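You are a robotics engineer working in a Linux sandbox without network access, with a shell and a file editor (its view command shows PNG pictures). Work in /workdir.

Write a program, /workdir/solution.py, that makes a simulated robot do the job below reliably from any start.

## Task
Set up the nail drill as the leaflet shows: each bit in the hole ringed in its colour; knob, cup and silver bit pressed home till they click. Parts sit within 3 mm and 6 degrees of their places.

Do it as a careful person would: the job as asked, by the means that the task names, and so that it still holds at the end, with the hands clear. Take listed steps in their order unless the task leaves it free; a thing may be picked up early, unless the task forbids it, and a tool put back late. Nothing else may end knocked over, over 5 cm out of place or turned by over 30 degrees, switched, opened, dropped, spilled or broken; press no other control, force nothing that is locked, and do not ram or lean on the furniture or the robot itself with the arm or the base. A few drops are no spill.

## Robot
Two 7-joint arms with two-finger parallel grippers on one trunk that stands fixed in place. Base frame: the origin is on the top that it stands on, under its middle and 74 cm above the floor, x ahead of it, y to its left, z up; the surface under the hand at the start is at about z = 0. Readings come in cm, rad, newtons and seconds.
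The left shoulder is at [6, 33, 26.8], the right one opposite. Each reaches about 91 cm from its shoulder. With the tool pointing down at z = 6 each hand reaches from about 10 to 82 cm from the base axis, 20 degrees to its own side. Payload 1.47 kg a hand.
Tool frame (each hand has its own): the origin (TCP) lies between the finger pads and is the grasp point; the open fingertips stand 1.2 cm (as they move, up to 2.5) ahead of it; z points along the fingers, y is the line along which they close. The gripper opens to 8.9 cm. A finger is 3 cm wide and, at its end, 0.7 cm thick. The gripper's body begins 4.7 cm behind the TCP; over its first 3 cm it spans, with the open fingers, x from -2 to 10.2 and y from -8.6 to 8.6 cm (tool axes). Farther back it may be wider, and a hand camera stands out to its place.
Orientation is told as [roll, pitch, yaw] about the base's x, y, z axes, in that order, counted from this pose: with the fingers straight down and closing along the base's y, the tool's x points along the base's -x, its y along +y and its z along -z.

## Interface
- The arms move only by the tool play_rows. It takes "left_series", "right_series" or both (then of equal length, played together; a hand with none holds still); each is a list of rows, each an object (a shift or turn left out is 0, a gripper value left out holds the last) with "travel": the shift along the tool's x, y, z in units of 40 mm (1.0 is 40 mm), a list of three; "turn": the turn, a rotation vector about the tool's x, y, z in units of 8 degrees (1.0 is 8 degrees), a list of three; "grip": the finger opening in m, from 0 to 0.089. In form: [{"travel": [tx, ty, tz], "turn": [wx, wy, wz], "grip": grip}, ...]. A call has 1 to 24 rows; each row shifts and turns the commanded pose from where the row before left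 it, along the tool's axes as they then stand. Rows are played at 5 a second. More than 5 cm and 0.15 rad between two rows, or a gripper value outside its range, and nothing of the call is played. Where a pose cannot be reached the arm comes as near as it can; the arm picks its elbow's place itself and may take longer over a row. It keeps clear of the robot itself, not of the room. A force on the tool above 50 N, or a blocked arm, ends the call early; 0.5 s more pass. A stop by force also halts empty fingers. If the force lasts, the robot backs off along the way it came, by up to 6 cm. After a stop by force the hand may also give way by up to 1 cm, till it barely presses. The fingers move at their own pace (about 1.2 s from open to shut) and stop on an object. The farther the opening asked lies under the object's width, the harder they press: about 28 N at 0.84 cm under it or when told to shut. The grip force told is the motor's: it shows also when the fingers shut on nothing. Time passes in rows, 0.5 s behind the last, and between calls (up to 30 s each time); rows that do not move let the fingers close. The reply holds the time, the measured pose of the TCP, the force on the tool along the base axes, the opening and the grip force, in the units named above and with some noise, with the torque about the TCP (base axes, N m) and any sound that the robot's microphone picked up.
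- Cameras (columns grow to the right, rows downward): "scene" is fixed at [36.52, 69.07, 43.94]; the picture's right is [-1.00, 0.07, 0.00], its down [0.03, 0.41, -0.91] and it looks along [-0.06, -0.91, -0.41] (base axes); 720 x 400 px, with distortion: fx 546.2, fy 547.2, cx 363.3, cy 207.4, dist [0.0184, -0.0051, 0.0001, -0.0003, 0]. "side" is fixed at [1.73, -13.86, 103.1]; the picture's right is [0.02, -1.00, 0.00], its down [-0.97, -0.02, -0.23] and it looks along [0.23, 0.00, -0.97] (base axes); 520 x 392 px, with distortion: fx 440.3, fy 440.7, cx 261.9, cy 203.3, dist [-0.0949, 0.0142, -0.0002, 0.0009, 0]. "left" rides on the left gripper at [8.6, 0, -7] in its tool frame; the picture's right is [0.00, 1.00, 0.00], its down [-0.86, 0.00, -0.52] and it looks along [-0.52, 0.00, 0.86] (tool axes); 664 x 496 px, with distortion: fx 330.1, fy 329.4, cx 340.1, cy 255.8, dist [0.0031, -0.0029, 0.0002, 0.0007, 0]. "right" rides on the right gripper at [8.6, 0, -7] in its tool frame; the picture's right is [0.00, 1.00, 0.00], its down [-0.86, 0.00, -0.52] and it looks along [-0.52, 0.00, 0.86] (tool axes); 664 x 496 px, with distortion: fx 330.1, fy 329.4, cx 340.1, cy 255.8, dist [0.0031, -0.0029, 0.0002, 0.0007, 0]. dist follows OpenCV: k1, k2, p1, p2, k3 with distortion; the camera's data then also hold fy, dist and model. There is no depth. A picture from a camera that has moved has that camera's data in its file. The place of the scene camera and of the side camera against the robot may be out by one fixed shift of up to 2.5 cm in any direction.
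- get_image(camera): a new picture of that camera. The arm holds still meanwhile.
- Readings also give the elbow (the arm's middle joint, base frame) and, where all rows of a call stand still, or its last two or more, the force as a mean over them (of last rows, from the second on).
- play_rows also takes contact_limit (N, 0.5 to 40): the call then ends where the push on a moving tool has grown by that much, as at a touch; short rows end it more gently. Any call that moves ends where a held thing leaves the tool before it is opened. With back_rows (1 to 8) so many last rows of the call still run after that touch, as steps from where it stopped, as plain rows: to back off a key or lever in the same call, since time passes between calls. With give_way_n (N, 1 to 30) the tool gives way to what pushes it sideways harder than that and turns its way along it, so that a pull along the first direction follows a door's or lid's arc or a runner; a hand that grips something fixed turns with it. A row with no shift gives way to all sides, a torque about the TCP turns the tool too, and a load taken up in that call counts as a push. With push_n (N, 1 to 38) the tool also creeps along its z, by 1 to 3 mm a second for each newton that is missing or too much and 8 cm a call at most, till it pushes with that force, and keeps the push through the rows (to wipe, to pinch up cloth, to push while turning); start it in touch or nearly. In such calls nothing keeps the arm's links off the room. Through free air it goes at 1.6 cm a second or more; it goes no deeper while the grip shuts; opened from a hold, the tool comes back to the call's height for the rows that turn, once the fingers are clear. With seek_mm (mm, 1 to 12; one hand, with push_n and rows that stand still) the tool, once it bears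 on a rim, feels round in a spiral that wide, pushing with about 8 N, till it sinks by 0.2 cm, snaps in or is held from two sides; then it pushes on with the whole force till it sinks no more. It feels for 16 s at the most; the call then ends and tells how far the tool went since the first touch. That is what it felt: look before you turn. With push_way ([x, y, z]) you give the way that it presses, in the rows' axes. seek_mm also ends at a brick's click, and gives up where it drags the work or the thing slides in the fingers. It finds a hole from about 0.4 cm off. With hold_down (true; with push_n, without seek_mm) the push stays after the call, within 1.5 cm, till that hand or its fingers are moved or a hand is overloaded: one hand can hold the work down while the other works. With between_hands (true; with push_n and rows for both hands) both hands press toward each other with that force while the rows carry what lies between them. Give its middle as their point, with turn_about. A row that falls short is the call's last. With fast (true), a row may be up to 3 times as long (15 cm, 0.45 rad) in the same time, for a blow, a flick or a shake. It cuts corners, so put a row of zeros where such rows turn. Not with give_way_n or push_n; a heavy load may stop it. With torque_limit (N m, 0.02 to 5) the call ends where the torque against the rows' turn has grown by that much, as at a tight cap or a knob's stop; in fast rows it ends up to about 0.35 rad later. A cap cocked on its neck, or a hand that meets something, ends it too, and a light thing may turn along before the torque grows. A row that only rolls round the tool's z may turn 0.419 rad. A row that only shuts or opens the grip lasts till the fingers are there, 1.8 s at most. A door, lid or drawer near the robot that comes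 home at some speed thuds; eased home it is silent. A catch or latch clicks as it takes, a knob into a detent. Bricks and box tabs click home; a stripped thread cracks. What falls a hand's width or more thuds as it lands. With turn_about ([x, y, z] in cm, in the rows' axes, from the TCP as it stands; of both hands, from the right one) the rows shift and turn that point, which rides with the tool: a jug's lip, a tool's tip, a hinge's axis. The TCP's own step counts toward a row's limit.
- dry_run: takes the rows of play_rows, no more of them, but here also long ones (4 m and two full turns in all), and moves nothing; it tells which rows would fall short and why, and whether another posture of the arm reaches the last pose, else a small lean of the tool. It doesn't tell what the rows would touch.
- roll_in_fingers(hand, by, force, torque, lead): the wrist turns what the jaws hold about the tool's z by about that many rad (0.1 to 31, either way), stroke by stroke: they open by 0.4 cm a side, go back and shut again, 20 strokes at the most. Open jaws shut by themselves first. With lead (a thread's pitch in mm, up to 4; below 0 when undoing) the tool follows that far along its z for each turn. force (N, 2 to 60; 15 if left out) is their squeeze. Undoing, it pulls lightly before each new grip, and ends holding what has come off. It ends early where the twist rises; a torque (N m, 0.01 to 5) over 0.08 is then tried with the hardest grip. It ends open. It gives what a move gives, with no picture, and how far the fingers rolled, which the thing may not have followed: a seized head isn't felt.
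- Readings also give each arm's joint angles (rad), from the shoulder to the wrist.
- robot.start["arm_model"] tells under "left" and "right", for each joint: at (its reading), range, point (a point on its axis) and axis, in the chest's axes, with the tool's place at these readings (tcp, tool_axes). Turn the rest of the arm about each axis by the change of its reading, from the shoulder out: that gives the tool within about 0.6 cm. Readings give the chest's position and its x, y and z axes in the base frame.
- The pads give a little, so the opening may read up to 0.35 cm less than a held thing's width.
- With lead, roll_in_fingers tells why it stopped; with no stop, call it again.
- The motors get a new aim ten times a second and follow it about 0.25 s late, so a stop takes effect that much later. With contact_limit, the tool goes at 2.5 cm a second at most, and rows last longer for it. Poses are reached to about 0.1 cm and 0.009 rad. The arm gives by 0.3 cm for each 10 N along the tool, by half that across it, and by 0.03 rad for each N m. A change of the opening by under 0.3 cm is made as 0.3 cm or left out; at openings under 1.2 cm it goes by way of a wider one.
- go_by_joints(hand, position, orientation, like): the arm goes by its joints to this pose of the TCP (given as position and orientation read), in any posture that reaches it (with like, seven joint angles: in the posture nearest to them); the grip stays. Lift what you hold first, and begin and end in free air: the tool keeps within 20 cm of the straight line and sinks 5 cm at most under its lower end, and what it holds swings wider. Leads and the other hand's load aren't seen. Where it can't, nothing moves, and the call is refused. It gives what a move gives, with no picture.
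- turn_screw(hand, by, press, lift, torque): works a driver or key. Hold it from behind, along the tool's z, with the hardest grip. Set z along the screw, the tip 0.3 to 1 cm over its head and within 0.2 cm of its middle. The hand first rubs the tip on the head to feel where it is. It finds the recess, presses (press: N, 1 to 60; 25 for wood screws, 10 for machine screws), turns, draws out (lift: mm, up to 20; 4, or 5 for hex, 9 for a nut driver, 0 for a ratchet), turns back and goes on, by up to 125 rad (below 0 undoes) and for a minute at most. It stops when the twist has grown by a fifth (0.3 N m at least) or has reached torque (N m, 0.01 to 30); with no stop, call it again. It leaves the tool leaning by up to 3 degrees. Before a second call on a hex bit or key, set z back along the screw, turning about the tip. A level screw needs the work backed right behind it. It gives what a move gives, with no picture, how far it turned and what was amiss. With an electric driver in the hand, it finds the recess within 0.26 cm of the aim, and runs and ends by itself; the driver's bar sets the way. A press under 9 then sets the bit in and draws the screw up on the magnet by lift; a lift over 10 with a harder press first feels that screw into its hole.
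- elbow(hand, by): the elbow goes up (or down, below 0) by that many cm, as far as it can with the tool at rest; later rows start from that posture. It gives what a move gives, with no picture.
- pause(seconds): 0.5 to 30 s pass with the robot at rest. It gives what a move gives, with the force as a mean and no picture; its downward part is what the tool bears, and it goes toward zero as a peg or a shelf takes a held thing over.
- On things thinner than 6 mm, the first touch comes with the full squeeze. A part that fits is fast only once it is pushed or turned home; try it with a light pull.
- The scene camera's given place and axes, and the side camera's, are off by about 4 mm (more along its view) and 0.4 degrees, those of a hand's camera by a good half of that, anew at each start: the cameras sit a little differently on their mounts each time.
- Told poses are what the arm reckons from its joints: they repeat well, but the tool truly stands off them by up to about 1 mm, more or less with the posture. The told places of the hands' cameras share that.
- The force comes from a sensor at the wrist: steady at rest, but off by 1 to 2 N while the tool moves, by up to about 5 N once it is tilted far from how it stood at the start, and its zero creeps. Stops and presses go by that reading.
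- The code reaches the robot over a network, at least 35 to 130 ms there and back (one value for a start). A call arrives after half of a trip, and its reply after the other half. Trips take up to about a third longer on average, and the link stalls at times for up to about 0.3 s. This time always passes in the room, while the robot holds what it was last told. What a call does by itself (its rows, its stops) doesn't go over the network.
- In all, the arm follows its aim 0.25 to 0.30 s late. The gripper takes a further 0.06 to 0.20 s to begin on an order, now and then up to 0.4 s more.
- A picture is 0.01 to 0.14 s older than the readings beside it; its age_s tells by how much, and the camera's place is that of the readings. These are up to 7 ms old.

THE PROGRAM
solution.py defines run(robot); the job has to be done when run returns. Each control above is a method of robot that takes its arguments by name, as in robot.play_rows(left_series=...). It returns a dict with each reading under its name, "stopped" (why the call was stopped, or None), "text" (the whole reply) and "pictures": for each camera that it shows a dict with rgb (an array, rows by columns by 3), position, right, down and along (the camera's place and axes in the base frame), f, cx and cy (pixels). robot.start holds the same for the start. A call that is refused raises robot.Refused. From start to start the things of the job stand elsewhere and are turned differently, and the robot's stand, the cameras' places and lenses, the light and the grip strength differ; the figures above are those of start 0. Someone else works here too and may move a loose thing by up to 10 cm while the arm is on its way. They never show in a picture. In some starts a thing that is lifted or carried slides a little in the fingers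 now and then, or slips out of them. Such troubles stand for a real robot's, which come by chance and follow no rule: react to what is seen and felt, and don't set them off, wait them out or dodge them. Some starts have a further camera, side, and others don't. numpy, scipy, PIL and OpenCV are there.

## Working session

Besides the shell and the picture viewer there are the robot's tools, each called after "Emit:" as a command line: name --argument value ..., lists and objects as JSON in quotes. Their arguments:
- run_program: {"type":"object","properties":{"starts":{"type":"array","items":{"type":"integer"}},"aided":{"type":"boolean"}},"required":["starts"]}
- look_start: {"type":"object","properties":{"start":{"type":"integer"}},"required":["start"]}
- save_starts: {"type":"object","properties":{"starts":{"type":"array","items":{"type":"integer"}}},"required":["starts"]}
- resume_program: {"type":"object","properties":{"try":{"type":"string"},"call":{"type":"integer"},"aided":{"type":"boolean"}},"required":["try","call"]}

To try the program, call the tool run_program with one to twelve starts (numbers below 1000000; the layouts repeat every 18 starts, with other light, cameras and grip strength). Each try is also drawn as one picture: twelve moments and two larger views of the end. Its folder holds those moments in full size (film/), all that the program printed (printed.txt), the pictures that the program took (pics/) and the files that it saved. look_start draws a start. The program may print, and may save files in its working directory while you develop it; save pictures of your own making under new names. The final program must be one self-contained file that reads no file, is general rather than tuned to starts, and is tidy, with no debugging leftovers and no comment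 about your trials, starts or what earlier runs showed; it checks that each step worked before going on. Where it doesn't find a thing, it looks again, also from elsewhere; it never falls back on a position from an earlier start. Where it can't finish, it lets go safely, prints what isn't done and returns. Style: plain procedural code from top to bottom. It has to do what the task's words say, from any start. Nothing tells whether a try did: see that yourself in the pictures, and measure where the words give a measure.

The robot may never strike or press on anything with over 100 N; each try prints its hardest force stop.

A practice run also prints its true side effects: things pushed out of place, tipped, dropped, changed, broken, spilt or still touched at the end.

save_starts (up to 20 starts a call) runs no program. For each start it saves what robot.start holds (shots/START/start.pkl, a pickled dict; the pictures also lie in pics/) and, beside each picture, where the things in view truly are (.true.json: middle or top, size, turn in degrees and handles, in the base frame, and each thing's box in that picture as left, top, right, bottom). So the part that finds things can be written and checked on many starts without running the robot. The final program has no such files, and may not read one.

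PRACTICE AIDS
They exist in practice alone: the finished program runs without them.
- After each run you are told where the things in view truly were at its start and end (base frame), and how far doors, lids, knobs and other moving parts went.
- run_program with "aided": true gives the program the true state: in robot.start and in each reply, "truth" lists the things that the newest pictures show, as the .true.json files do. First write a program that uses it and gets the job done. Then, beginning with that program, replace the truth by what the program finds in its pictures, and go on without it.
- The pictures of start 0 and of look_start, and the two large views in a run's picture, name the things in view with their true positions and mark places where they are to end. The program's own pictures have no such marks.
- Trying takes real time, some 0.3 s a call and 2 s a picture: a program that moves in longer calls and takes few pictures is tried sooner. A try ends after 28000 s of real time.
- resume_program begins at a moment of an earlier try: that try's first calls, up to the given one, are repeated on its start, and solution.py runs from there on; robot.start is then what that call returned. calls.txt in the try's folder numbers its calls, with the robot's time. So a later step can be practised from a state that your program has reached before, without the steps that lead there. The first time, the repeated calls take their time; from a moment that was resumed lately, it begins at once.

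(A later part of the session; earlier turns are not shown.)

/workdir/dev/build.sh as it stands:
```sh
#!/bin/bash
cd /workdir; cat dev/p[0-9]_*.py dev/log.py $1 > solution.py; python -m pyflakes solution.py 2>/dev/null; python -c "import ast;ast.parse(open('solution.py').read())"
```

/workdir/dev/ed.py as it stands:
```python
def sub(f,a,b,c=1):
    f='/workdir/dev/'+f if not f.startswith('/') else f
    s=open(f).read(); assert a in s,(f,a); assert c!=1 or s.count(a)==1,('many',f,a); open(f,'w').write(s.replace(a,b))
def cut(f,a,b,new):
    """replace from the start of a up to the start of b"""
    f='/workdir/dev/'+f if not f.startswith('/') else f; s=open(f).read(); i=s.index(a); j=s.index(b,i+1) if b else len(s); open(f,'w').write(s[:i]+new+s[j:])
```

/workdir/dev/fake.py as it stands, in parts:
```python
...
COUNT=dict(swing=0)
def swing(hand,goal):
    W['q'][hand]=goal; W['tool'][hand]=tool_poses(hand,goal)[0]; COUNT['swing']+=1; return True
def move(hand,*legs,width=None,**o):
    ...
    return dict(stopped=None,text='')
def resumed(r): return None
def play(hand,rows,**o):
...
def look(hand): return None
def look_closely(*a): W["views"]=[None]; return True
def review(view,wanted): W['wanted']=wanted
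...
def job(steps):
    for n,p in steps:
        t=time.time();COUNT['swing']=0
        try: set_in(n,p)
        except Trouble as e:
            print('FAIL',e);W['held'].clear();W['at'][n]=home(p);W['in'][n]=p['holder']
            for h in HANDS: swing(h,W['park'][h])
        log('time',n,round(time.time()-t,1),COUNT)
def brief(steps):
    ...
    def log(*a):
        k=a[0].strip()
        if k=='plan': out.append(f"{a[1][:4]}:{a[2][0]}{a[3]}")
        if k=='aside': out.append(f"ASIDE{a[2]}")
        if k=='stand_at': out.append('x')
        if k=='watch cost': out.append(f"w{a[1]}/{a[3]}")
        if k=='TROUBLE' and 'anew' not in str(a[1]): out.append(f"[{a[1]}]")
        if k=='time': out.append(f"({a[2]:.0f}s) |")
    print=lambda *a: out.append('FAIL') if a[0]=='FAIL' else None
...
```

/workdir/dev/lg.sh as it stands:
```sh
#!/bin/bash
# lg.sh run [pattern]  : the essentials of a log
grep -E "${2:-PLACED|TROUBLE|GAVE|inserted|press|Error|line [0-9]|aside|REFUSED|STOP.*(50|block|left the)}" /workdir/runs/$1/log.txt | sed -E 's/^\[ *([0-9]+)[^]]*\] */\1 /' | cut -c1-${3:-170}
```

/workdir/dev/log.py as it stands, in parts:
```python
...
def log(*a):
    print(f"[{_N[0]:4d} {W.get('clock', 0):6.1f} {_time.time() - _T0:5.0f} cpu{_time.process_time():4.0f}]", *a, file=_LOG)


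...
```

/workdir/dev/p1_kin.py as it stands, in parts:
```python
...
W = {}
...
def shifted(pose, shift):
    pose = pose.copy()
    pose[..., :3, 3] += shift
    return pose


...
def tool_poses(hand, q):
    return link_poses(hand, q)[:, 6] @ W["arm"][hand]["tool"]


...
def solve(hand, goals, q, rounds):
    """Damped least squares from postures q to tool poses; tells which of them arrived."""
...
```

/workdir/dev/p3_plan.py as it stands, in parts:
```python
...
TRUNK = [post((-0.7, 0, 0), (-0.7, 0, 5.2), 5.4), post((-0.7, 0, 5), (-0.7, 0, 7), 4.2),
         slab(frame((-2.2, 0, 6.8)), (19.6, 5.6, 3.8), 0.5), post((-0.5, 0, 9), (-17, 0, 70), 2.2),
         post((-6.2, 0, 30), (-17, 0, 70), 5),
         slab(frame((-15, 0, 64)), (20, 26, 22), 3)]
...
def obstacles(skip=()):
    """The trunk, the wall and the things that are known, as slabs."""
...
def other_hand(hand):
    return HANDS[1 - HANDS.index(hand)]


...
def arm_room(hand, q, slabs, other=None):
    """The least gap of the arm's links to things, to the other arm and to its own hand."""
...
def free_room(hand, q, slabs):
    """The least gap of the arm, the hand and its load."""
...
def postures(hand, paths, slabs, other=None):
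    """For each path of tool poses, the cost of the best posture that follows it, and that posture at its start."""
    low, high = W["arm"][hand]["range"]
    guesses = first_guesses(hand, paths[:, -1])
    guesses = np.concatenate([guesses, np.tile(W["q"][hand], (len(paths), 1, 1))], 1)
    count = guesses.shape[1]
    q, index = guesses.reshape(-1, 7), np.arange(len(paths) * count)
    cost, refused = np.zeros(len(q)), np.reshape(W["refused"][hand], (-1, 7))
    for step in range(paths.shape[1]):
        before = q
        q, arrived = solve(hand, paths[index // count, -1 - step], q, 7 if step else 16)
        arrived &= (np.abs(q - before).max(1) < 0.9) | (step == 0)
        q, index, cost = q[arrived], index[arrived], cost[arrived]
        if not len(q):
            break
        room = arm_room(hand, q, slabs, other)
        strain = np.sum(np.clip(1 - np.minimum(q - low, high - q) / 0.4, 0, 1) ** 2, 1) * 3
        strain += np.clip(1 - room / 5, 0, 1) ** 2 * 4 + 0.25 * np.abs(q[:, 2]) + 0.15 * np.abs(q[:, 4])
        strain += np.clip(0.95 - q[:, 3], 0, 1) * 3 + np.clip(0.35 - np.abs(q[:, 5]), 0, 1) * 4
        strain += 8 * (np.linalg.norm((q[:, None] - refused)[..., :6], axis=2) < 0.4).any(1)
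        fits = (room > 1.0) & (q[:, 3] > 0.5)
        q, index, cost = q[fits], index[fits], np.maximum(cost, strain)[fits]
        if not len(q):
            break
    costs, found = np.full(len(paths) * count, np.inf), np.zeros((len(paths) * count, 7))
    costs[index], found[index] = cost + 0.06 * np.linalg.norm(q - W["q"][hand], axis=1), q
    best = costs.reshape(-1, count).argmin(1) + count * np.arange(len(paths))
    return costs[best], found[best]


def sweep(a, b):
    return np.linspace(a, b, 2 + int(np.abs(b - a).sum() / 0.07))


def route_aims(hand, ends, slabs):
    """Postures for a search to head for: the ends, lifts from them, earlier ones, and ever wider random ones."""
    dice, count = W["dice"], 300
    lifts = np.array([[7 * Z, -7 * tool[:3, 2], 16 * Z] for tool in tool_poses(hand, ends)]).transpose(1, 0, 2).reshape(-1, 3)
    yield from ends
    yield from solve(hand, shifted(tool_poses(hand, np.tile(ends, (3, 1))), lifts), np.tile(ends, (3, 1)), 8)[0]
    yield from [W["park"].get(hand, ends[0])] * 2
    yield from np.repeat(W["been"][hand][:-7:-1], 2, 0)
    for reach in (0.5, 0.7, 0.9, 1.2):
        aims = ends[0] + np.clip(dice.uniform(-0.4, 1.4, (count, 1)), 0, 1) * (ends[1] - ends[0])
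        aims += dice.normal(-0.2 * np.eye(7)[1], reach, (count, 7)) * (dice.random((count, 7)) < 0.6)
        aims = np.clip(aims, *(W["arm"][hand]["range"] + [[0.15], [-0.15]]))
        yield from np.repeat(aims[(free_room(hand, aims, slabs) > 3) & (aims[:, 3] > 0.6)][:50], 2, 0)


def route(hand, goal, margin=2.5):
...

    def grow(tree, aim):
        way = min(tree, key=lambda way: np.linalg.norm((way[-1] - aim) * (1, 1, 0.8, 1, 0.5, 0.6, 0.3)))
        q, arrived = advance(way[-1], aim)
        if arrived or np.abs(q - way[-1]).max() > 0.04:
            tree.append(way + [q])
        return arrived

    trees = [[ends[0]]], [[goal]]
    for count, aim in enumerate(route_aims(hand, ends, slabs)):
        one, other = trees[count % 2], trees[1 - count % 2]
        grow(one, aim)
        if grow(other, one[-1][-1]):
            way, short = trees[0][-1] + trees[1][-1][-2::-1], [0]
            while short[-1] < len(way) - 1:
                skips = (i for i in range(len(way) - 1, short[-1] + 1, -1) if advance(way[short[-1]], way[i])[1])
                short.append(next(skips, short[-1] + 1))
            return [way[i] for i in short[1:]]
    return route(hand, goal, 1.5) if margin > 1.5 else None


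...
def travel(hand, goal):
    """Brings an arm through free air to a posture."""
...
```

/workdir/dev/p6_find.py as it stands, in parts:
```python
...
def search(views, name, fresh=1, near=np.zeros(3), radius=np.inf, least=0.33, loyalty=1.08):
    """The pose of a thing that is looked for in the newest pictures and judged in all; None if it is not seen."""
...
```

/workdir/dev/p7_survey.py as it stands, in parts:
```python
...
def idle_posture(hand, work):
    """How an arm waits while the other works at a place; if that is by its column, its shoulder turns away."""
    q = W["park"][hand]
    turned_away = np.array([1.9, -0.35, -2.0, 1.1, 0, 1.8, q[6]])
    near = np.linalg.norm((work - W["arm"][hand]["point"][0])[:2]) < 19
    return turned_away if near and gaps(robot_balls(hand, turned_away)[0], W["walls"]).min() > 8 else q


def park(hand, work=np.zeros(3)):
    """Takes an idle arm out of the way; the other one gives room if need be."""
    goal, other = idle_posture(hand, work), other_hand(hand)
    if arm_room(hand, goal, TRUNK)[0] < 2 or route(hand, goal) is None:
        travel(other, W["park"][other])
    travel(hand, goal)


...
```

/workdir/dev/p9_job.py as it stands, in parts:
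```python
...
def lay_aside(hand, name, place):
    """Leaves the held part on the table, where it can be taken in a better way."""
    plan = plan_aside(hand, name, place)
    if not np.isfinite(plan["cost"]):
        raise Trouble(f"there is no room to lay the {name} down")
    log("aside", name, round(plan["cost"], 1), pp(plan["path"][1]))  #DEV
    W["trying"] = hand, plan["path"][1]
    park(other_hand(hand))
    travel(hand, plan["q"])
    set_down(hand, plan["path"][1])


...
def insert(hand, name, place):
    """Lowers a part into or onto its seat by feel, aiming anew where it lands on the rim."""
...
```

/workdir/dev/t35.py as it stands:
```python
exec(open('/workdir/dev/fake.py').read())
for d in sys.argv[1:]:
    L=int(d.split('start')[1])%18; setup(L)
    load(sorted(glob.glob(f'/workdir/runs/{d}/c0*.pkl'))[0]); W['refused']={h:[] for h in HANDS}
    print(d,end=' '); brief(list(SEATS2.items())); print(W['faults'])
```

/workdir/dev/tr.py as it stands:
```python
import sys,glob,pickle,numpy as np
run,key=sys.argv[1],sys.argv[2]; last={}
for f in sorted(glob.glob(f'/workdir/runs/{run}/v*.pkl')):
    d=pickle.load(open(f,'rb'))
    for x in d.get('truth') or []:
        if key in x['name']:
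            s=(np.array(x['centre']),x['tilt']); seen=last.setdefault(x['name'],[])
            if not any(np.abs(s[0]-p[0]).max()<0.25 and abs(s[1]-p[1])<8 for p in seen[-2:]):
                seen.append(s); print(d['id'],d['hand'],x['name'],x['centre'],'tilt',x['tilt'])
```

```bash
cd /workdir && cat > dev/carry.py <<'EOF'
import sys,glob,re,numpy as np,collections
tot=0;hi=[]
for r in sys.argv[1:]:
    name=None;cur=[]
    for l in open(r+'/log.txt'):
        m=re.search(r'\] plan (.*?) (left|right) ',l)
        if m: name=m[1]
        m=re.search(r'^\[ *(\d+).*go_b ([lr]) 0  \[([^]]*)\].* w ([\d.]+) g ([\d.]+)',l)
        if m and float(m[5])>12 and float(m[4])>0.3:
            p=np.array(eval(m[3])); tot+=1
            if p[2]>(22 if name not in('silver bit','handpiece') else 29): hi.append((r[5:],m[1],name,p.round().tolist()))
print(tot,len(hi))
for h in hi: print(*h)
EOF
python dev/carry.py runs/02[34]_* | head -70
```

```text
565 215
023_start32 79 block [23.0, 77.0, 23.0]
023_start32 80 block [55.0, 63.0, 36.0]
023_start32 81 block [55.0, 28.0, 28.0]
023_start32 243 yellow bit [34.0, 32.0, 23.0]
023_start32 272 pink bit [35.0, 29.0, 23.0]
023_start32 353 orange sleeve 2 [42.0, 5.0, 28.0]
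023_start32 354 orange sleeve 2 [39.0, 0.0, 33.0]
023_start32 355 orange sleeve 2 [49.0, -5.0, 43.0]
023_start32 356 orange sleeve 2 [48.0, 2.0, 49.0]
023_start32 357 orange sleeve 2 [44.0, 13.0, 50.0]
023_start32 358 orange sleeve 2 [38.0, 22.0, 44.0]
023_start32 385 purple sleeve 2 [52.0, -19.0, 34.0]
023_start32 386 purple sleeve 2 [22.0, -50.0, 38.0]
023_start32 388 purple sleeve 2 [50.0, -27.0, 35.0]
023_start32 500 brush [36.0, 56.0, 30.0]
023_start32 537 cup [41.0, 15.0, 22.0]
023_start32 538 cup [40.0, 29.0, 25.0]
023_start32 571 cup [24.0, -4.0, 24.0]
023_start33 97 blue bit [54.0, 21.0, 23.0]
023_start33 154 yellow bit [37.0, 35.0, 26.0]
023_start33 155 yellow bit [34.0, 2.0, 23.0]
023_start33 182 pink bit [34.0, -1.0, 23.0]
023_start33 209 white bit [31.0, 2.0, 23.0]
023_start33 234 orange sleeve 1 [49.0, 21.0, 29.0]
023_start33 235 orange sleeve 1 [22.0, 50.0, 38.0]
023_start33 237 orange sleeve 1 [43.0, 31.0, 30.0]
023_start33 353 hood [48.0, -22.0, 30.0]
023_start33 354 hood [22.0, -50.0, 38.0]
023_start33 409 brush [41.0, 17.0, 27.0]
023_start33 410 brush [26.0, 5.0, 22.0]
023_start33 437 cup [40.0, -45.0, 26.0]
023_start33 438 cup [22.0, -50.0, 38.0]
023_start33 439 cup [48.0, -62.0, 34.0]
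023_start33 440 cup [57.0, -47.0, 27.0]
023_start33 441 cup [56.0, -36.0, 23.0]
023_start34 66 red bit [24.0, 4.0, 31.0]
023_start34 93 blue bit [37.0, 13.0, 23.0]
023_start34 127 green bit [29.0, 9.0, 23.0]
023_start34 156 yellow bit [52.0, 14.0, 34.0]
023_start34 157 yellow bit [43.0, 3.0, 55.0]
023_start34 158 yellow bit [31.0, 3.0, 69.0]
023_start34 191 pink bit [29.0, 4.0, 23.0]
023_start34 225 white bit [26.0, 7.0, 32.0]
023_start34 259 orange sleeve 1 [29.0, 1.0, 32.0]
023_start34 307 purple sleeve 1 [54.0, 16.0, 35.0]
023_start34 308 purple sleeve 1 [22.0, 50.0, 45.0]
023_start34 309 purple sleeve 1 [40.0, 31.0, 32.0]
023_start34 365 purple sleeve 2 [43.0, -8.0, 24.0]
023_start34 366 purple sleeve 2 [52.0, -9.0, 26.0]
023_start34 367 purple sleeve 2 [58.0, -6.0, 30.0]
023_start34 368 purple sleeve 2 [61.0, -2.0, 33.0]
023_start34 369 purple sleeve 2 [63.0, 3.0, 34.0]
023_start34 370 purple sleeve 2 [51.0, 51.0, 40.0]
023_start34 371 purple sleeve 2 [22.0, 50.0, 38.0]
023_start34 373 purple sleeve 2 [40.0, 32.0, 28.0]
023_start34 449 knob [59.0, 24.0, 35.0]
023_start34 450 knob [22.0, 50.0, 38.0]
023_start34 452 knob [41.0, 27.0, 31.0]
023_start34 484 brush [21.0, 10.0, 22.0]
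023_start34 512 cup [39.0, -14.0, 24.0]
023_start34 551 handpiece [46.0, -63.0, 34.0]
023_start34 552 handpiece [36.0, -69.0, 40.0]
023_start34 553 handpiece [22.0, -50.0, 38.0]
023_start37 43 block [43.0, 17.0, 27.0]
023_start37 44 block [22.0, 50.0, 38.0]
023_start37 46 block [50.0, 26.0, 32.0]
023_start37 77 red bit [25.0, 6.0, 23.0]
023_start37 107 blue bit [33.0, -15.0, 22.0]
023_start37 159 yellow bit [34.0, -18.0, 23.0]Exception ignored on flushing sys.stdout:
BrokenPipeError: [Errno 32] Broken pipe
```

```bash
cd /workdir && python - <<'EOF'
import sys; sys.path.insert(0,'dev')
from ed import *
cut('p3_plan.py','def route_aims','    def grow(tree','''def route_aims(hand, ends, slabs, lane):
    """Postures for a search to head for: the ends, lifts from them, earlier ones, and ever wider random ones."""
    dice, count, tools = W["dice"], 300, tool_poses(hand, ends)
    lifts = np.array([[3 * Z, 7 * Z, -7 * tool[:3, 2], 16 * Z] for tool in tools]).transpose(1, 0, 2).reshape(-1, 3)
    yield from ends
    yield from solve(hand, shifted(np.tile(tools, (4, 1, 1)), lifts), np.tile(ends, (4, 1)), 8)[0]
    if not np.isfinite(lane):
        yield from np.repeat([W["park"].get(hand, ends[0])] + W["been"][hand][:-7:-1], 2, 0)
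    for reach in (0.5, 0.7, 0.9, 1.2) if not np.isfinite(lane) else (0.1, 0.3, 0.6):
        share = np.clip(dice.uniform(-0.4, 1.4, (count, 1)), 0, 1)
        aims = ends[0] + share * (ends[1] - ends[0])
        aims += dice.normal(-0.2 * np.eye(7)[1], reach, (count, 7)) * (dice.random((count, 7)) < 0.6)
        aims = np.clip(aims, *(W["arm"][hand]["range"] + [[0.15], [-0.15]]))
        if np.isfinite(lane):
            poses = tool_poses(hand, aims)
            poses[:, :3, 3] = (1 - share) * tools[0, :3, 3] + share * tools[1, :3, 3] + dice.normal(0, lane / 2 + 2, (count, 3))
            poses[:, 2, 3] = tools[:, 2, 3].max() + lane * dice.uniform(-0.5, 0.7, count)
            aims = solve(hand, poses, aims, 8)[0]
        yield from np.repeat(aims[(free_room(hand, aims, slabs) > 3) & (aims[:, 3] > 0.6)][:50], 2, 0)


def off_lane(places, ends):
    """How far places lie above the higher end of a straight way, or well to its side."""
    way = ends[1, :2] - ends[0, :2]
    along = np.clip((places[:, :2] - ends[0, :2]) @ way / (way @ way + 1e-6), 0, 1)
    aside = np.linalg.norm(places[:, :2] - ends[0, :2] - along[:, None] * way, axis=1)
    return np.maximum(places[:, 2] - ends[:, 2].max(), (aside - 6) / 2)


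def route(hand, goal):
    """Postures that lead to the goal through free air, or None; a load is carried as low and straight as can be."""
    for margin, lane in ((2.2, 3.5), (1.8, 9), (1.5, 18)) * (hand in W["held"]) + ((2.5, np.inf), (1.5, np.inf)):
        way = find_way(hand, goal, margin, lane)
        if way is not None:
            return way
    return None


def find_way(hand, goal, margin, lane):
    """Grows a tree of free moves from either end until they meet."""
    ends, slabs = np.array([W["q"][hand], goal]), obstacles(W["held"].get(hand, ())[:1])
    end_room, end_places = free_room(hand, ends, slabs) - 0.3, tool_poses(hand, ends)[:, :3, 3]
    if end_room[1] < -0.8:
        return None
    refused = np.reshape(W["refused"][hand], (-1, 7))
    berth = np.minimum(0.6, 0.9 * np.linalg.norm(ends[:, None] - refused, axis=2).min(0))

    def advance(a, b):
        steps = sweep(a, b)
        for first in range(0, len(steps), 30):
            q = steps[first:first + 30]
            need = np.minimum(margin, (end_room + 4 * np.linalg.norm(q[:, None] - ends, axis=2)).min(1))
            shunned = (np.linalg.norm(q[:, None] - refused, axis=2) < berth).any(1)
            shunned |= off_lane(tool_poses(hand, q)[:, :3, 3], end_places) > lane
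            tight = np.flatnonzero((free_room(hand, q, slabs) < need) | shunned)
            if len(tight):
                return steps[int(0.7 * max(0, first + tight[0] - 1))], False
        return b, True

''')
sub('p3_plan.py','enumerate(route_aims(hand, ends, slabs))','enumerate(route_aims(hand, ends, slabs, lane))')
sub('p3_plan.py','    return route(hand, goal, 1.5) if margin > 1.5 else None','    return None')
sub('p3_plan.py','cost + 0.06 * np.linalg.norm(q - W["q"][hand], axis=1), q','cost + (0.2 if hand in W["held"] else 0.06) * np.linalg.norm(q - W["q"][hand], axis=1), q')
cut('p7_survey.py','def park(','def look_closely','''def has_way(hand, goal):
    return arm_room(hand, goal, TRUNK)[0] > 2 and route(hand, goal) is not None


def park(hand, work=np.zeros(3)):
    """Takes an idle arm out of the way; the other one gives room if need be."""
    goal, other = idle_posture(hand, work), other_hand(hand)
    if not has_way(hand, goal):
        travel(other, W["park"][other])
    travel(hand, goal)


def carry(hand, goal):
    """Takes a held part to a posture; the other arm makes way first if it can or must."""
    other = other_hand(hand)
    if has_way(other, W["park"][other]) or not has_way(hand, goal):
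        park(other)
    travel(hand, goal)


''')
sub('p9_job.py','''    park(other_hand(hand))
    travel(hand, plan["q"])
    set_down''','''    carry(hand, plan["q"])
    set_down''')
sub('p9_job.py','''        park(other_hand(hand))
        travel(hand, q[0])
''','''        carry(hand, q[0])
''')
sub('fake.py','''def swing(hand,goal):
''','''TOP=[0,0]
def swing(hand,goal):
    if hand in W['held']:
        P=tool_poses(hand,sweep(W['q'][hand],goal))[:,:3,3]; TOP[0]=max(TOP[0],P[:,2].max()); TOP[1]+=np.linalg.norm(np.diff(P,axis=0),axis=1).sum()
''')
sub('fake.py',"t=time.time();COUNT['swing']=0","t=time.time();COUNT['swing']=0;TOP[:]=0,0")
sub('fake.py','out.append(f"({a[2]:.0f}s) |")','out.append(f"^{TOP[0]:.0f} L{TOP[1]:.0f} ({a[2]:.0f}s) |")')
EOF
export OMP_NUM_THREADS=1 OPENBLAS_NUM_THREADS=1; (python dev/t35.py 024_start56 024_start62 023_start32 > /tmp/o1 2>&1 &  python dev/t35.py 024_start59 023_start34 023_start33 > /tmp/o2 2>&1; wait); cat /tmp/o1 /tmp/o2 | sed -E 's/ w[0-9.]+\/[0-9.]+//g' | cut -c1-900
```

```text
024_start56 bloc:l2.8 ^15 L43 (1s) | red :l5.5 ^17 L59 (2s) | blue:l10.6 ASIDE5.5 blue:l2.7 ^18 L171 (21s) | gree:l1.2 ^16 L20 (2s) | yell:l1.2 ^19 L35 (2s) | pink:l2.3 ^19 L27 (3s) | whit:l2.1 ^18 L26 (2s) | oran:r0.3 ^16 L26 (2s) | purp:r1.5 ^16 L23 (2s) | oran:r0.1 ^16 L36 (5s) | purp:r1.5 ^19 L21 (2s) | hood:l2.0 ^19 L36 (1s) | knob:r0.2 ^17 L34 (2s) | brus:l2.5 ^18 L60 (4s) | cup:r3.0 ASIDE1.6 cup:r0.9 ^15 L127 (15s) | hand:r0.8 ^20 L31 (2s) | silv:l0.3 ^26 L45 (2s) |
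[]
024_start62 bloc:l3.5 ^15 L35 (13s) | red :r7.5 ^16 L26 (2s) | blue:l6.0 ^18 L40 (4s) | gree:r0.3 ^16 L23 (2s) | yell:r0.3 ^20 L38 (2s) | pink:r0.9 ^19 L26 (2s) | whit:r0.4 ^19 L30 (2s) | oran:l0.5 ^16 L25 (2s) | purp:l4.6 ^15 L21 (1s) | oran:l0.2 ^16 L22 (2s) | purp:r3.1 ^18 L62 (8s) | hood:l0.6 ^19 L42 (1s) | knob:l0.9 x ^13 L23 (12s) | brus:l0.4 ^15 L28 (8s) | cup:l0.3 ASIDE2.8 cup:r2.2 ^21 L97 (18s) | hand:r1.1 ^20 L36 (2s) | silv:r0.1 ^26 L48 (2s) |
[]
023_start32 bloc:l3.0 ^19 L66 (10s) | red :l3.1 ^15 L38 (1s) | blue:l3.1 ^18 L58 (2s) | gree:l1.0 ^16 L24 (1s) | yell:l1.2 ^19 L38 (2s) | pink:l2.1 ^19 L31 (2s) | whit:linf whit:linf whit:linf [there is no way to take the white bit] whit:linf whit:linf whit:linf [there is no way to take the white bit] whit:linf whit:linf whit:linf [there is no way to take the white bit] whit:linf whit:linf whit:linf [there is no way to take the white bit] TypeError("'NoneType' object is not subscriptable")
[]
024_start59 bloc:r2.9 ^13 L30 (1s) | red :l3.1 ^18 L55 (2s) | blue:l6.3 ASIDE3.9 blue:r2.6 ^17 L121 (18s) | gree:l0.9 ^19 L30 (5s) | yell:l1.0 ^19 L41 (4s) | pink:r1.2 ^19 L30 (2s) | whit:r0.3 ^19 L36 (2s) | oran:r2.9 ^19 L64 (4s) | purp:l1.7 ^16 L23 (4s) | oran:l0.4 ^16 L22 (2s) | purp:l5.4 ^15 L36 (3s) | hood:l0.6 ^20 L36 (2s) | knob:l0.9 ^13 L34 (4s) | brus:r0.5 ^19 L34 (2s) | cup:r0.3 ASIDE2.0 cup:r1.2 ^14 L95 (12s) | hand:r1.1 ^21 L33 (2s) | silv:l1.0 ^27 L64 (3s) |
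[]
023_start34 bloc:l0.8 ^15 L59 (1s) | red :l3.5 ^17 L50 (2s) | blue:r3.8 ^15 L18 (7s) | gree:r0.5 ^16 L22 (4s) | yell:l1.4 ^20 L49 (6s) | pink:r1.3 ^19 L26 (2s) | whit:r0.5 ^19 L23 (6s) | oran:l1.0 ^16 L44 (4s) | purp:r7.5 ^15 L45 (2s) | oran:l2.6 ^16 L20 (11s) | purp:l4.3 ^17 L32 (4s) | hood:r0.6 ^18 L29 (2s) | knob:l1.0 ^13 L29 (6s) | brus:r0.4 ^15 L24 (3s) | cup:r3.5 ^17 L51 (3s) | hand:r1.2 ^23 L48 (4s) | silv:r0.5 ^27 L61 (4s) |
[]
023_start33 bloc:l1.0 ^13 L17 (1s) | red :l2.8 ^16 L22 (2s) | blue:l4.6 ^16 L31 (2s) | gree:r0.3 ^17 L26 (2s) | yell:l0.7 ^19 L45 (2s) | pink:l0.9 ^19 L32 (2s) | whit:l0.4 ^19 L30 (2s) | oran:l0.2 ^16 L28 (2s) | purp:l2.2 ^16 L36 (3s) | oran:l0.2 ^16 L14 (2s) | purp:l1.9 ^16 L19 (2s) | hood:r0.7 ^20 L33 (2s) | knob:l0.3 ^14 L20 (2s) | brus:l0.3 ^17 L30 (2s) | cup:r1.4 ^17 L35 (2s) | hand:r1.2 ^21 L30 (2s) | silv:r0.3 ^28 L50 (2s) |
[]
```

```bash
cd /workdir && grep -E "white bit" runs/023_start32/log.txt | cut -c1-200 | head -12; grep -E "found (rack|.* bit)|rack " runs/023_start32/log.txt | head -12 | cut -c1-140; python dev/tr.py 023_start32 white | head -3
```

```text
[  31   57.1   132 cpu  29]   rack white bit [0.14 0.27 0.22 0.21 0.23 0.21 0.18 0.12]
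[  31   57.1   162 cpu  55] hunt ['hood', 'green bit', 'yellow bit', 'pink bit', 'brush', 'white bit'] [-2.  18.   0.5]
[  34   89.3   191 cpu  57] hunt ['hood', 'green bit', 'yellow bit', 'pink bit', 'brush', 'white bit'] [-2.  46.   0.5]
[  37   95.6   202 cpu  59] hunt ['hood', 'green bit', 'yellow bit', 'pink bit', 'brush', 'white bit'] [  2.  -20.    0.5]
[  40  101.7   212 cpu  62] hunt ['hood', 'green bit', 'yellow bit', 'pink bit', 'brush', 'white bit'] [66.  56.   0.5]
[  43  108.9   224 cpu  63] found white bit 0.5 [54.79 49.03  0.14] z[0.99 0.02 0.1 ] yaw91.0
[ 163  301.2   535 cpu  88] plan white bit left inf 2.4 [-2.38  0.    2.65] z[0.78 0.   0.63] yaw0.0
[ 163  301.2   535 cpu  88] TROUBLE there is no way to take the white bit
[ 163  301.2   535 cpu  88] plan white bit left inf 2.4 [-2.38  0.    2.65] z[0.78 0.   0.63] yaw0.0
[ 163  301.2   535 cpu  88] TROUBLE there is no way to take the white bit
[ 163  301.2   535 cpu  89] plan white bit left inf 2.4 [-2.38  0.    2.65] z[0.78 0.   0.63] yaw0.0
[ 163  301.2   535 cpu  89] TROUBLE there is no way to take the white bit
[  27   52.3   121 cpu  27] found rack 0.52 [34.5  60.99 -0.  ] z[0. 0. 1.] yaw-97.2
[  31   57.1   132 cpu  28]   rack green bit []
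[  31   57.1   132 cpu  29]   rack yellow bit [0.06 0.06]
[  31   57.1   132 cpu  29]   rack pink bit [0.09]
[  31   57.1   132 cpu  29]   rack brush [0.04]
[  31   57.1   132 cpu  29]   rack red bit []
[  31   57.1   132 cpu  29]   rack blue bit []
[  31   57.1   132 cpu  29]   rack white bit [0.14 0.27 0.22 0.21 0.23 0.21 0.18 0.12]
[  31   57.1   132 cpu  29]   rack silver bit [0.19 0.28 0.23 0.23 0.24 0.23 0.24 0.21]
[  31   57.1   146 cpu  41] found red bit 0.61 [41.97 56.71  0.66] z[0.22 0.97 0.  ] yaw167.2
[  31   57.1   150 cpu  45] found blue bit 0.66 [55.78 59.5   0.13] z[-0.98  0.12  0.13] yaw-96.7
[  31   57.1   162 cpu  55] found silver bit 0.38 [-2.96 67.11  0.14] z[0.98 0.17 0.1 ] yaw100.0
2 left white flame bit [33.2, 51.7, 2.8] tilt 3
193 left white flame bit [31.1, 31.8, 13.1] tilt 1
197 left white flame bit [31.1, 31.6, 9.5] tilt 1
```

```bash
cd /workdir && dev/build.sh && rm -rf runs/019_* runs/021_* runs/022_* && df -h . | tail -1
```

```text
/dev/vda        252G  4.8G   77G   6% /
```

Emit:
run_program --starts '[56,62,52,77,31,32]' --aided true

```text
start 56: the program ran to its end; ended at 2748 s after 1358 calls; force stops 0; side effects: none; picture: runs/027_start56/film.png
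truly, at the start (base frame, cm): bit block middle [13.7, 63.5, 1.7], turned 97.0 degrees; green bullet bit middle [33.2, 51.6, 3.0], turned 87.0 degrees; yellow barrel bit middle [33.7, 61.2, 2.8], turned 87.0 degrees; pink cone bit middle [32.8, 45.2, 2.8], turned 87.0 degrees; blue ball bit middle [14.7, 39.8, 0.4], turned 3.0 degrees; white flame bit middle [33.0, 48.4, 2.8], turned 87.0 degrees; red drum bit middle [20.6, 58.3, 0.6], turned -49.0 degrees; wire brush middle [32.6, 42.1, 3.7], turned 87.0 degrees; orange sanding sleeve middle [25.8, 5.6, 1.0], turned -92.0 degrees; purple sanding sleeve middle [31.2, 6.8, 1.0], turned 74.0 degrees; purple sanding sleeve middle [45.1, 19.9, 1.0], turned 99.0 degrees; clear hood middle [42.7, 58.6, 2.8], turned 74.0 degrees; drill handpiece middle [41.8, -0.9, 1.8], turned 8.0 degrees; speed knob middle [49.6, 20.2, 0.9], turned 28.0 degrees; charging cup middle [18.7, 27.5, 1.8], turned 26.0 degrees; silver carbide bit middle [33.4, 54.8, 2.7], turned 87.0 degrees
truly, at the end (base frame, cm): bit block middle [32.5, 28.8, 6.1], turned -90.0 degrees; green bullet bit middle [33.8, 34.7, 7.2], turned -143.0 degrees; yellow barrel bit middle [33.8, 31.8, 7.1], turned 14.0 degrees; pink cone bit middle [34.0, 28.8, 7.1], turned 56.0 degrees; blue ball bit middle [30.9, 34.6, 6.8], turned -157.0 degrees; white flame bit middle [31.0, 31.7, 7.1], turned 19.0 degrees; red drum bit middle [31.0, 28.7, 6.8], turned -93.0 degrees; wire brush middle [26.5, 34.9, 6.3], turned 34.0 degrees; orange sanding sleeve middle [34.0, 25.9, 7.4], turned -85.0 degrees; orange sanding sleeve middle [34.0, 23.0, 7.4], turned -149.0 degrees; purple sanding sleeve middle [31.0, 25.9, 7.4], turned 102.0 degrees; purple sanding sleeve middle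 [31.0, 23.0, 7.4], turned 89.0 degrees; clear hood middle [16.3, 26.9, 4.0], turned 56.0 degrees; drill handpiece middle [41.8, -0.9, 1.8], turned 8.0 degrees; speed knob middle [26.8, 16.4, 5.9], turned 12.0 degrees; charging cup middle [15.0, 33.5, 1.8], turned 142.0 degrees
the blue bit has to be taken anew
the right arm was stopped on its way: stopped (right hand): the held thing left the tool; the commanded pose is now the measured one
the fingers did not close on the blue bit
the blue bit is not where it was
stopped with the hood: stopped in row 6 (left hand): the held thing left the tool; the commanded pose is now the measured one
the left arm was stopped on its way: stopped (left hand): the held thing left the tool; the commanded pose is now the measured one
the hood has slid in the fingers
the hood has slid in the fingers
the hood has slid in the fingers
the hood has slid in the fingers
the hood does not go in
the hood has slid in the fingers
the hood does not go in
the hood has slid in the fingers
the cup is not where it was
Not done: the hood is not found; the cup is not found; the handpiece has nothing to go into; the handpiece is not set in; the silver bit is not set in

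start 62: the program ran to its end; ended at 987 s after 559 calls; force stops 0; side effects: none; picture: runs/027_start62/film.png
truly, at the start (base frame, cm): bit block middle [9.2, -14.3, 1.7], turned -101.0 degrees; green bullet bit middle [35.5, 14.6, 3.0], turned 94.0 degrees; yellow barrel bit middle [34.9, 24.2, 2.8], turned 94.0 degrees; pink cone bit middle [35.9, 8.3, 2.8], turned 94.0 degrees; blue ball bit middle [25.5, 18.4, 0.4], turned -125.0 degrees; white flame bit middle [35.7, 11.5, 2.8], turned 94.0 degrees; red drum bit middle [25.9, 3.1, 0.6], turned 33.0 degrees; wire brush middle [36.1, 5.2, 3.7], turned 94.0 degrees; orange sanding sleeve middle [42.0, -0.2, 1.0], turned -64.0 degrees; orange sanding sleeve middle [24.5, -34.7, 1.0], turned 153.0 degrees; purple sanding sleeve middle [14.9, -28.6, 1.0], turned 72.0 degrees; purple sanding sleeve middle [26.8, -42.2, 1.0], turned 109.0 degrees; clear hood middle [48.6, 16.8, 2.8], turned 122.0 degrees; drill handpiece middle [46.2, -41.3, 1.8], turned -7.0 degrees; speed knob middle [45.8, -22.9, 0.9], turned 72.0 degrees; charging cup middle [43.6, -8.6, 1.8], turned 59.0 degrees
truly, at the end (base frame, cm): bit block middle [32.6, -11.2, 6.1], turned -90.0 degrees; green bullet bit middle [33.9, -5.5, 7.2], turned -160.0 degrees; yellow barrel bit middle [34.1, -8.4, 7.1], turned 112.0 degrees; pink cone bit middle [34.0, -11.2, 7.1], turned 45.0 degrees; white flame bit middle [31.1, -8.3, 7.1], turned 90.0 degrees; red drum bit middle [31.1, -11.1, 6.8], turned 50.0 degrees; wire brush middle [26.5, -5.0, 6.3], turned -3.0 degrees; orange sanding sleeve middle [34.1, -17.0, 7.4], turned -89.0 degrees; orange sanding sleeve middle [34.1, -14.1, 7.4], turned -144.0 degrees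; purple sanding sleeve middle [31.1, -17.0, 7.4], turned 104.0 degrees; purple sanding sleeve middle [31.1, -14.0, 7.4], turned -170.0 degrees; clear hood middle [32.6, -11.1, 7.8], turned 90.0 degrees; drill handpiece middle [32.9, -23.5, 10.6], turned -147.0 degrees; speed knob middle [26.7, -23.5, 5.9], turned 61.0 degrees; charging cup middle [32.9, -23.5, 6.4], turned -80.0 degrees; silver carbide bit middle [33.0, -23.5, 17.0], turned 65.0 degrees
the cup has to be taken anew
The nail drill is set up.

start 52: the program ran to its end; ended at 1101 s after 615 calls; force stops 0; side effects: none; picture: runs/027_start52/film.png
truly, at the start (base frame, cm): bit block middle [35.1, 50.7, 1.7], turned -16.0 degrees; green bullet bit middle [28.0, 28.9, 3.0], turned 85.0 degrees; yellow barrel bit middle [28.8, 38.5, 2.8], turned 85.0 degrees; pink cone bit middle [27.5, 22.5, 2.8], turned 85.0 degrees; blue ball bit middle [34.9, 14.7, 0.4], turned 49.0 degrees; white flame bit middle [27.7, 25.7, 2.8], turned 85.0 degrees; red drum bit middle [18.2, 44.0, 0.6], turned 171.0 degrees; wire brush middle [27.2, 19.5, 3.7], turned 85.0 degrees; orange sanding sleeve middle [13.2, 0.6, 1.0], turned 172.0 degrees; orange sanding sleeve middle [28.0, -31.7, 1.0], turned -27.0 degrees; purple sanding sleeve middle [16.2, -33.8, 1.0], turned -123.0 degrees; purple sanding sleeve middle [9.4, -24.5, 1.0], turned -53.0 degrees; clear hood middle [43.5, 25.6, 2.8], turned -81.0 degrees; drill handpiece middle [35.2, -22.0, 1.8], turned -13.0 degrees; speed knob middle [-3.3, -19.3, 0.9], turned 116.0 degrees; charging cup middle [27.6, -25.8, 1.8], turned -19.0 degrees
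truly, at the end (base frame, cm): bit block middle [27.5, 3.7, 6.1], turned -90.0 degrees; green bullet bit middle [28.9, 9.4, 7.3], turned 44.0 degrees; yellow barrel bit middle [29.1, 6.5, 7.1], turned 46.0 degrees; pink cone bit middle [29.0, 3.7, 7.1], turned 45.0 degrees; blue ball bit middle [26.0, 9.5, 6.8], turned -49.0 degrees; red drum bit middle [26.0, 3.7, 6.8], turned 82.0 degrees; wire brush middle [21.6, 9.9, 6.3], turned 91.0 degrees; orange sanding sleeve middle [29.0, -2.1, 7.4], turned -168.0 degrees; orange sanding sleeve middle [29.0, 0.8, 7.4], turned -56.0 degrees; purple sanding sleeve middle [26.0, 0.8, 7.4], turned 118.0 degrees; purple sanding sleeve middle [26.0, -2.1, 7.4], turned 65.0 degrees; clear hood middle [27.6, 3.7, 7.8], turned -90.0 degrees; drill handpiece middle [27.8, -8.6, 10.6], turned -149.0 degrees; speed knob middle [21.6, -8.6, 5.9], turned -159.0 degrees; charging cup middle [27.8, -8.6, 6.4], turned -34.0 degrees; silver carbide bit middle [27.9, -8.6, 17.0], turned 129.0 degrees
the right arm was stopped on its way: stopped (right hand): the held thing left the tool; the commanded pose is now the measured one
the blue bit has to be taken anew
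The nail drill is set up.

start 77: the program ran to its end; ended at 1158 s after 625 calls; force stops 0; side effects: none; picture: runs/027_start77/film.png
truly, at the start (base frame, cm): bit block middle [7.2, 19.2, 1.7], turned -53.0 degrees; green bullet bit middle [35.2, 32.2, 3.0], turned 97.0 degrees; yellow barrel bit middle [34.1, 41.7, 2.8], turned 97.0 degrees; pink cone bit middle [36.0, 25.9, 2.8], turned 97.0 degrees; blue ball bit middle [34.5, 47.9, 0.4], turned -55.0 degrees; white flame bit middle [35.6, 29.0, 2.8], turned 97.0 degrees; red drum bit middle [45.5, 4.7, 0.6], turned -8.0 degrees; wire brush middle [36.3, 22.8, 3.7], turned 97.0 degrees; orange sanding sleeve middle [17.3, -37.2, 1.0], turned 114.0 degrees; orange sanding sleeve middle [25.0, -20.3, 1.0], turned 117.0 degrees; purple sanding sleeve middle [4.2, -24.2, 1.0], turned 170.0 degrees; purple sanding sleeve middle [28.7, -19.5, 1.0], turned 25.0 degrees; clear hood middle [51.6, 27.1, 2.8], turned -9.0 degrees; drill handpiece middle [36.9, -21.2, 1.8], turned 30.0 degrees; speed knob middle [26.4, -32.1, 0.9], turned -163.0 degrees; charging cup middle [16.5, 3.1, 1.8], turned 29.0 degrees
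truly, at the end (base frame, cm): bit block middle [32.6, 3.3, 6.1], turned -92.0 degrees; green bullet bit middle [34.2, 8.9, 7.3], turned 23.0 degrees; yellow barrel bit middle [34.2, 6.1, 7.1], turned 65.0 degrees; pink cone bit middle [34.0, 3.1, 7.1], turned 42.0 degrees; blue ball bit middle [31.2, 9.1, 6.8], turned -56.0 degrees; white flame bit middle [31.2, 6.2, 7.1], turned 110.0 degrees; red drum bit middle [31.0, 3.4, 6.8], turned 97.0 degrees; wire brush middle [26.8, 9.7, 6.3], turned 88.0 degrees; orange sanding sleeve middle [34.0, 0.4, 7.4], turned -141.0 degrees; orange sanding sleeve middle [33.8, -2.5, 7.4], turned 103.0 degrees; purple sanding sleeve middle [30.9, -2.4, 7.4], turned -79.0 degrees; purple sanding sleeve middle [31.0, 0.4, 7.4], turned -164.0 degrees; clear hood middle [32.6, 3.2, 7.8], turned -93.0 degrees; drill handpiece middle [32.5, -9.0, 10.6], turned -124.0 degrees; speed knob middle [26.2, -8.7, 5.9], turned -76.0 degrees; charging cup middle [32.4, -9.0, 6.4], turned -104.0 degrees
the blue bit has to be taken anew
the cup has to be taken anew
The nail drill is set up.

start 31: the program ran to its end; ended at 964 s after 544 calls; force stops 0; side effects: none; picture: runs/027_start31/film.png
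truly, at the start (base frame, cm): bit block middle [8.6, 10.6, 1.7], turned 178.0 degrees; green bullet bit middle [29.5, 18.3, 3.0], turned 90.0 degrees; yellow barrel bit middle [29.5, 27.9, 2.8], turned 90.0 degrees; pink cone bit middle [29.5, 11.9, 2.8], turned 90.0 degrees; blue ball bit middle [14.1, 24.0, 0.4], turned 92.0 degrees; white flame bit middle [29.5, 15.1, 2.8], turned 90.0 degrees; red drum bit middle [7.2, 19.4, 0.6], turned 83.0 degrees; wire brush middle [29.5, 8.8, 3.7], turned 90.0 degrees; orange sanding sleeve middle [18.0, -35.6, 1.0], turned 23.0 degrees; orange sanding sleeve middle [44.6, -26.2, 1.0], turned 24.0 degrees; purple sanding sleeve middle [39.2, -21.8, 1.0], turned -113.0 degrees; purple sanding sleeve middle [29.5, -49.8, 1.0], turned -155.0 degrees; clear hood middle [46.9, 22.3, 2.8], turned -55.0 degrees; drill handpiece middle [29.2, -34.4, 1.8], turned -26.0 degrees; speed knob middle [44.1, -14.6, 0.9], turned -50.0 degrees; charging cup middle [11.1, -18.5, 1.8], turned 19.0 degrees
truly, at the end (base frame, cm): bit block middle [27.5, -6.2, 6.1], turned -90.0 degrees; green bullet bit middle [29.1, -0.3, 7.3], turned 42.0 degrees; yellow barrel bit middle [29.0, -3.3, 7.1], turned 115.0 degrees; pink cone bit middle [28.9, -6.3, 7.1], turned 44.0 degrees; blue ball bit middle [26.1, -0.4, 6.8], turned -54.0 degrees; red drum bit middle [26.0, -6.1, 6.8], turned -42.0 degrees; wire brush middle [21.5, 0.0, 6.3], turned 90.0 degrees; orange sanding sleeve middle [29.0, -9.1, 7.4], turned -52.0 degrees; orange sanding sleeve middle [29.0, -12.0, 7.4], turned 66.0 degrees; purple sanding sleeve middle [26.0, -12.0, 7.4], turned -109.0 degrees; purple sanding sleeve middle [26.0, -9.1, 7.4], turned 21.0 degrees; clear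 hood middle [27.5, -6.2, 7.8], turned -90.0 degrees; drill handpiece middle [27.9, -18.5, 10.6], turned -148.0 degrees; speed knob middle [21.7, -18.5, 5.9], turned -10.0 degrees; charging cup middle [27.9, -18.5, 6.4], turned -58.0 degrees; silver carbide bit middle [28.0, -18.5, 17.0], turned 41.0 degrees
the cup has to be taken anew
The nail drill is set up.

start 32: the program ran to its end; ended at 1028 s after 588 calls; force stops 0; side effects: none; picture: runs/027_start32/film.png
truly, at the start (base frame, cm): bit block middle [11.1, 55.6, 1.7], turned 151.0 degrees; green bullet bit middle [33.5, 54.8, 3.0], turned 84.0 degrees; yellow barrel bit middle [34.5, 64.4, 2.8], turned 84.0 degrees; pink cone bit middle [32.9, 48.5, 2.8], turned 84.0 degrees; blue ball bit middle [51.9, 61.1, 0.4], turned 20.0 degrees; white flame bit middle [33.2, 51.7, 2.8], turned 84.0 degrees; red drum bit middle [42.3, 58.6, 0.6], turned 166.0 degrees; wire brush middle [32.5, 45.4, 3.7], turned 84.0 degrees; orange sanding sleeve middle [46.2, 30.1, 1.0], turned -77.0 degrees; orange sanding sleeve middle [23.7, -15.9, 1.0], turned -76.0 degrees; purple sanding sleeve middle [33.1, -8.3, 1.0], turned 163.0 degrees; purple sanding sleeve middle [18.8, 34.2, 1.0], turned -96.0 degrees; clear hood middle [18.3, 69.4, 2.8], turned -172.0 degrees; drill handpiece middle [42.2, 0.8, 1.8], turned 33.0 degrees; speed knob middle [31.2, -1.3, 0.9], turned -27.0 degrees; charging cup middle [12.0, 13.2, 1.8], turned -8.0 degrees
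truly, at the end (base frame, cm): bit block middle [32.5, 28.9, 6.1], turned -90.0 degrees; green bullet bit middle [34.1, 34.6, 7.3], turned 157.0 degrees; yellow barrel bit middle [33.9, 31.9, 7.1], turned 1.0 degrees; pink cone bit middle [33.9, 29.0, 7.1], turned -23.0 degrees; blue ball bit middle [31.1, 34.6, 6.8], turned -54.0 degrees; white flame bit middle [30.9, 31.9, 7.1], turned 0.0 degrees; red drum bit middle [30.9, 28.9, 6.8], turned -94.0 degrees; wire brush middle [26.5, 35.1, 6.3], turned -180.0 degrees; orange sanding sleeve middle [34.0, 23.1, 7.4], turned -105.0 degrees; orange sanding sleeve middle [34.0, 26.0, 7.4], turned -35.0 degrees; purple sanding sleeve middle [31.0, 26.0, 7.4], turned 125.0 degrees; purple sanding sleeve middle [31.0, 23.1, 7.4], turned 61.0 degrees; clear hood middle [32.6, 28.9, 7.8], turned 90.0 degrees; drill handpiece middle [32.9, 16.6, 10.6], turned 79.0 degrees; speed knob middle [26.6, 16.5, 5.9], turned -69.0 degrees; charging cup middle [32.8, 16.5, 6.4], turned -46.0 degrees
The nail drill is set up.
```

```bash
cd /workdir; python dev/tr.py 027_start56 hood | head -50; python dev/tr.py 027_start56 cup; dev/lg.sh 027_start56 "plan hood|TROUBLE|PLACED hood|aside hood|found hood|recheck hood" 190 | head -50
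```

```text
2 left clear hood [42.7, 58.6, 2.8] tilt 0
436 left clear hood [42.2, 58.1, 2.8] tilt 0
447 left clear hood [45.8, 31.5, 2.9] tilt 90
458 left clear hood [32.6, 28.9, 14.3] tilt 91
462 left clear hood [32.6, 29.0, 12.4] tilt 91
469 left clear hood [32.5, 29.2, 12.1] tilt 91
487 left clear hood [32.8, 29.1, 12.1] tilt 90
525 left clear hood [32.7, 29.0, 14.5] tilt 91
592 right clear hood [32.5, 28.9, 12.4] tilt 90
598 left clear hood [32.7, 29.1, 12.1] tilt 88
660 left clear hood [33.0, 29.0, 12.1] tilt 88
681 left clear hood [32.6, 29.0, 14.6] tilt 87
685 left clear hood [32.6, 28.9, 12.2] tilt 88
710 left clear hood [32.8, 29.2, 12.1] tilt 90
760 left clear hood [32.6, 28.9, 14.6] tilt 90
764 left clear hood [32.6, 28.8, 12.5] tilt 91
771 left clear hood [32.5, 29.1, 12.1] tilt 91
787 left clear hood [32.8, 29.0, 12.1] tilt 91
816 left clear hood [33.1, 29.1, 12.0] tilt 92
860 left clear hood [32.3, 28.8, 14.5] tilt 94
864 left clear hood [32.5, 28.9, 12.5] tilt 90
871 left clear hood [32.5, 29.1, 12.1] tilt 89
905 left clear hood [32.8, 29.0, 12.1] tilt 90
950 left clear hood [32.5, 28.8, 14.6] tilt 88
954 left clear hood [32.5, 28.8, 12.6] tilt 89
961 left clear hood [32.6, 29.0, 12.2] tilt 90
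984 left clear hood [32.9, 29.1, 12.1] tilt 90
1008 left clear hood [33.3, 29.0, 12.1] tilt 93
1029 left clear hood [32.3, 28.8, 14.5] tilt 93
1033 left clear hood [32.5, 29.0, 12.3] tilt 91
1091 left clear hood [32.8, 29.1, 12.1] tilt 88
1109 left clear hood [30.9, 27.9, 11.4] tilt 167
1192 right clear hood [30.8, 27.6, 11.4] tilt 167
1218 left clear hood [30.5, 27.5, 11.3] tilt 168
1240 left clear hood [30.4, 27.3, 11.6] tilt 174
1248 left clear hood [30.3, 26.7, 11.5] tilt 173
1252 left clear hood [29.9, 26.5, 11.8] tilt 177
1258 left clear hood [25.2, 26.1, 8.9] tilt 149
1259 right clear hood [24.2, 25.9, 8.3] tilt 150
1266 right clear hood [16.0, 27.3, 4.3] tilt 123
1270 left clear hood [16.3, 26.9, 4.0] tilt 135
2 left charging cup [18.7, 27.5, 1.8] tilt 90
1266 right charging cup [15.0, 33.4, 1.8] tilt 91
31 found hood 0.76 [42.68 58.61 -0.  ] z[0. 0. 1.] yaw-105.7
111 TROUBLE the blue bit has to be taken anew
121 TROUBLE the right arm was stopped on its way: stopped (right hand): the held thing left the tool; the commanded pose is now the measured one
148 TROUBLE the fingers did not close on the blue bit
155 TROUBLE the blue bit is not where it was
421 plan hood left 2.0 7.3 [-0.    0.    5.36] z[ 0.  0. -1.] yaw180.0
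428 recheck hood 0.96 [42.68 58.61 -0.  ] z[0. 0. 1.] yaw-105.7 -> [42.65 58.6   0.01] z[0. 0. 1.] yaw-105.6
432 TROUBLE stopped with the hood: stopped in row 6 (left hand): the held thing left the tool; the commanded pose is now the measured one
436 found hood 0.75 [42.21 58.09 -0.01] z[0. 0. 1.] yaw-107.8
436 plan hood left 1.9 7.3 [-0.    0.    5.36] z[ 0.  0. -1.] yaw180.0
438 recheck hood 0.9 [42.21 58.09 -0.01] z[0. 0. 1.] yaw-107.8 -> [42.23 58.07  0.03] z[0. 0. 1.] yaw-107.7
443 TROUBLE the left arm was stopped on its way: stopped (left hand): the held thing left the tool; the commanded pose is now the measured one
447 found hood 0.64 [45.86 31.46 -0.  ] z[0. 0. 1.] yaw98.1
447 plan hood left 1.9 7.3 [-0.    0.    5.36] z[ 0.  0. -1.] yaw180.0
449 recheck hood 0.71 [45.86 31.46 -0.  ] z[0. 0. 1.] yaw98.1 -> [45.74 31.51 -0.13] z[0. 0. 1.] yaw-82.5
515 TROUBLE the hood has slid in the fingers
575 TROUBLE the hood has slid in the fingers
671 TROUBLE the hood has slid in the fingers
750 TROUBLE the hood has slid in the fingers
850 TROUBLE the hood does not go in
939 TROUBLE the hood has slid in the fingers
1019 TROUBLE the hood does not go in
1102 TROUBLE the hood has slid in the fingers
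1266 TROUBLE the cup is not where it was
```

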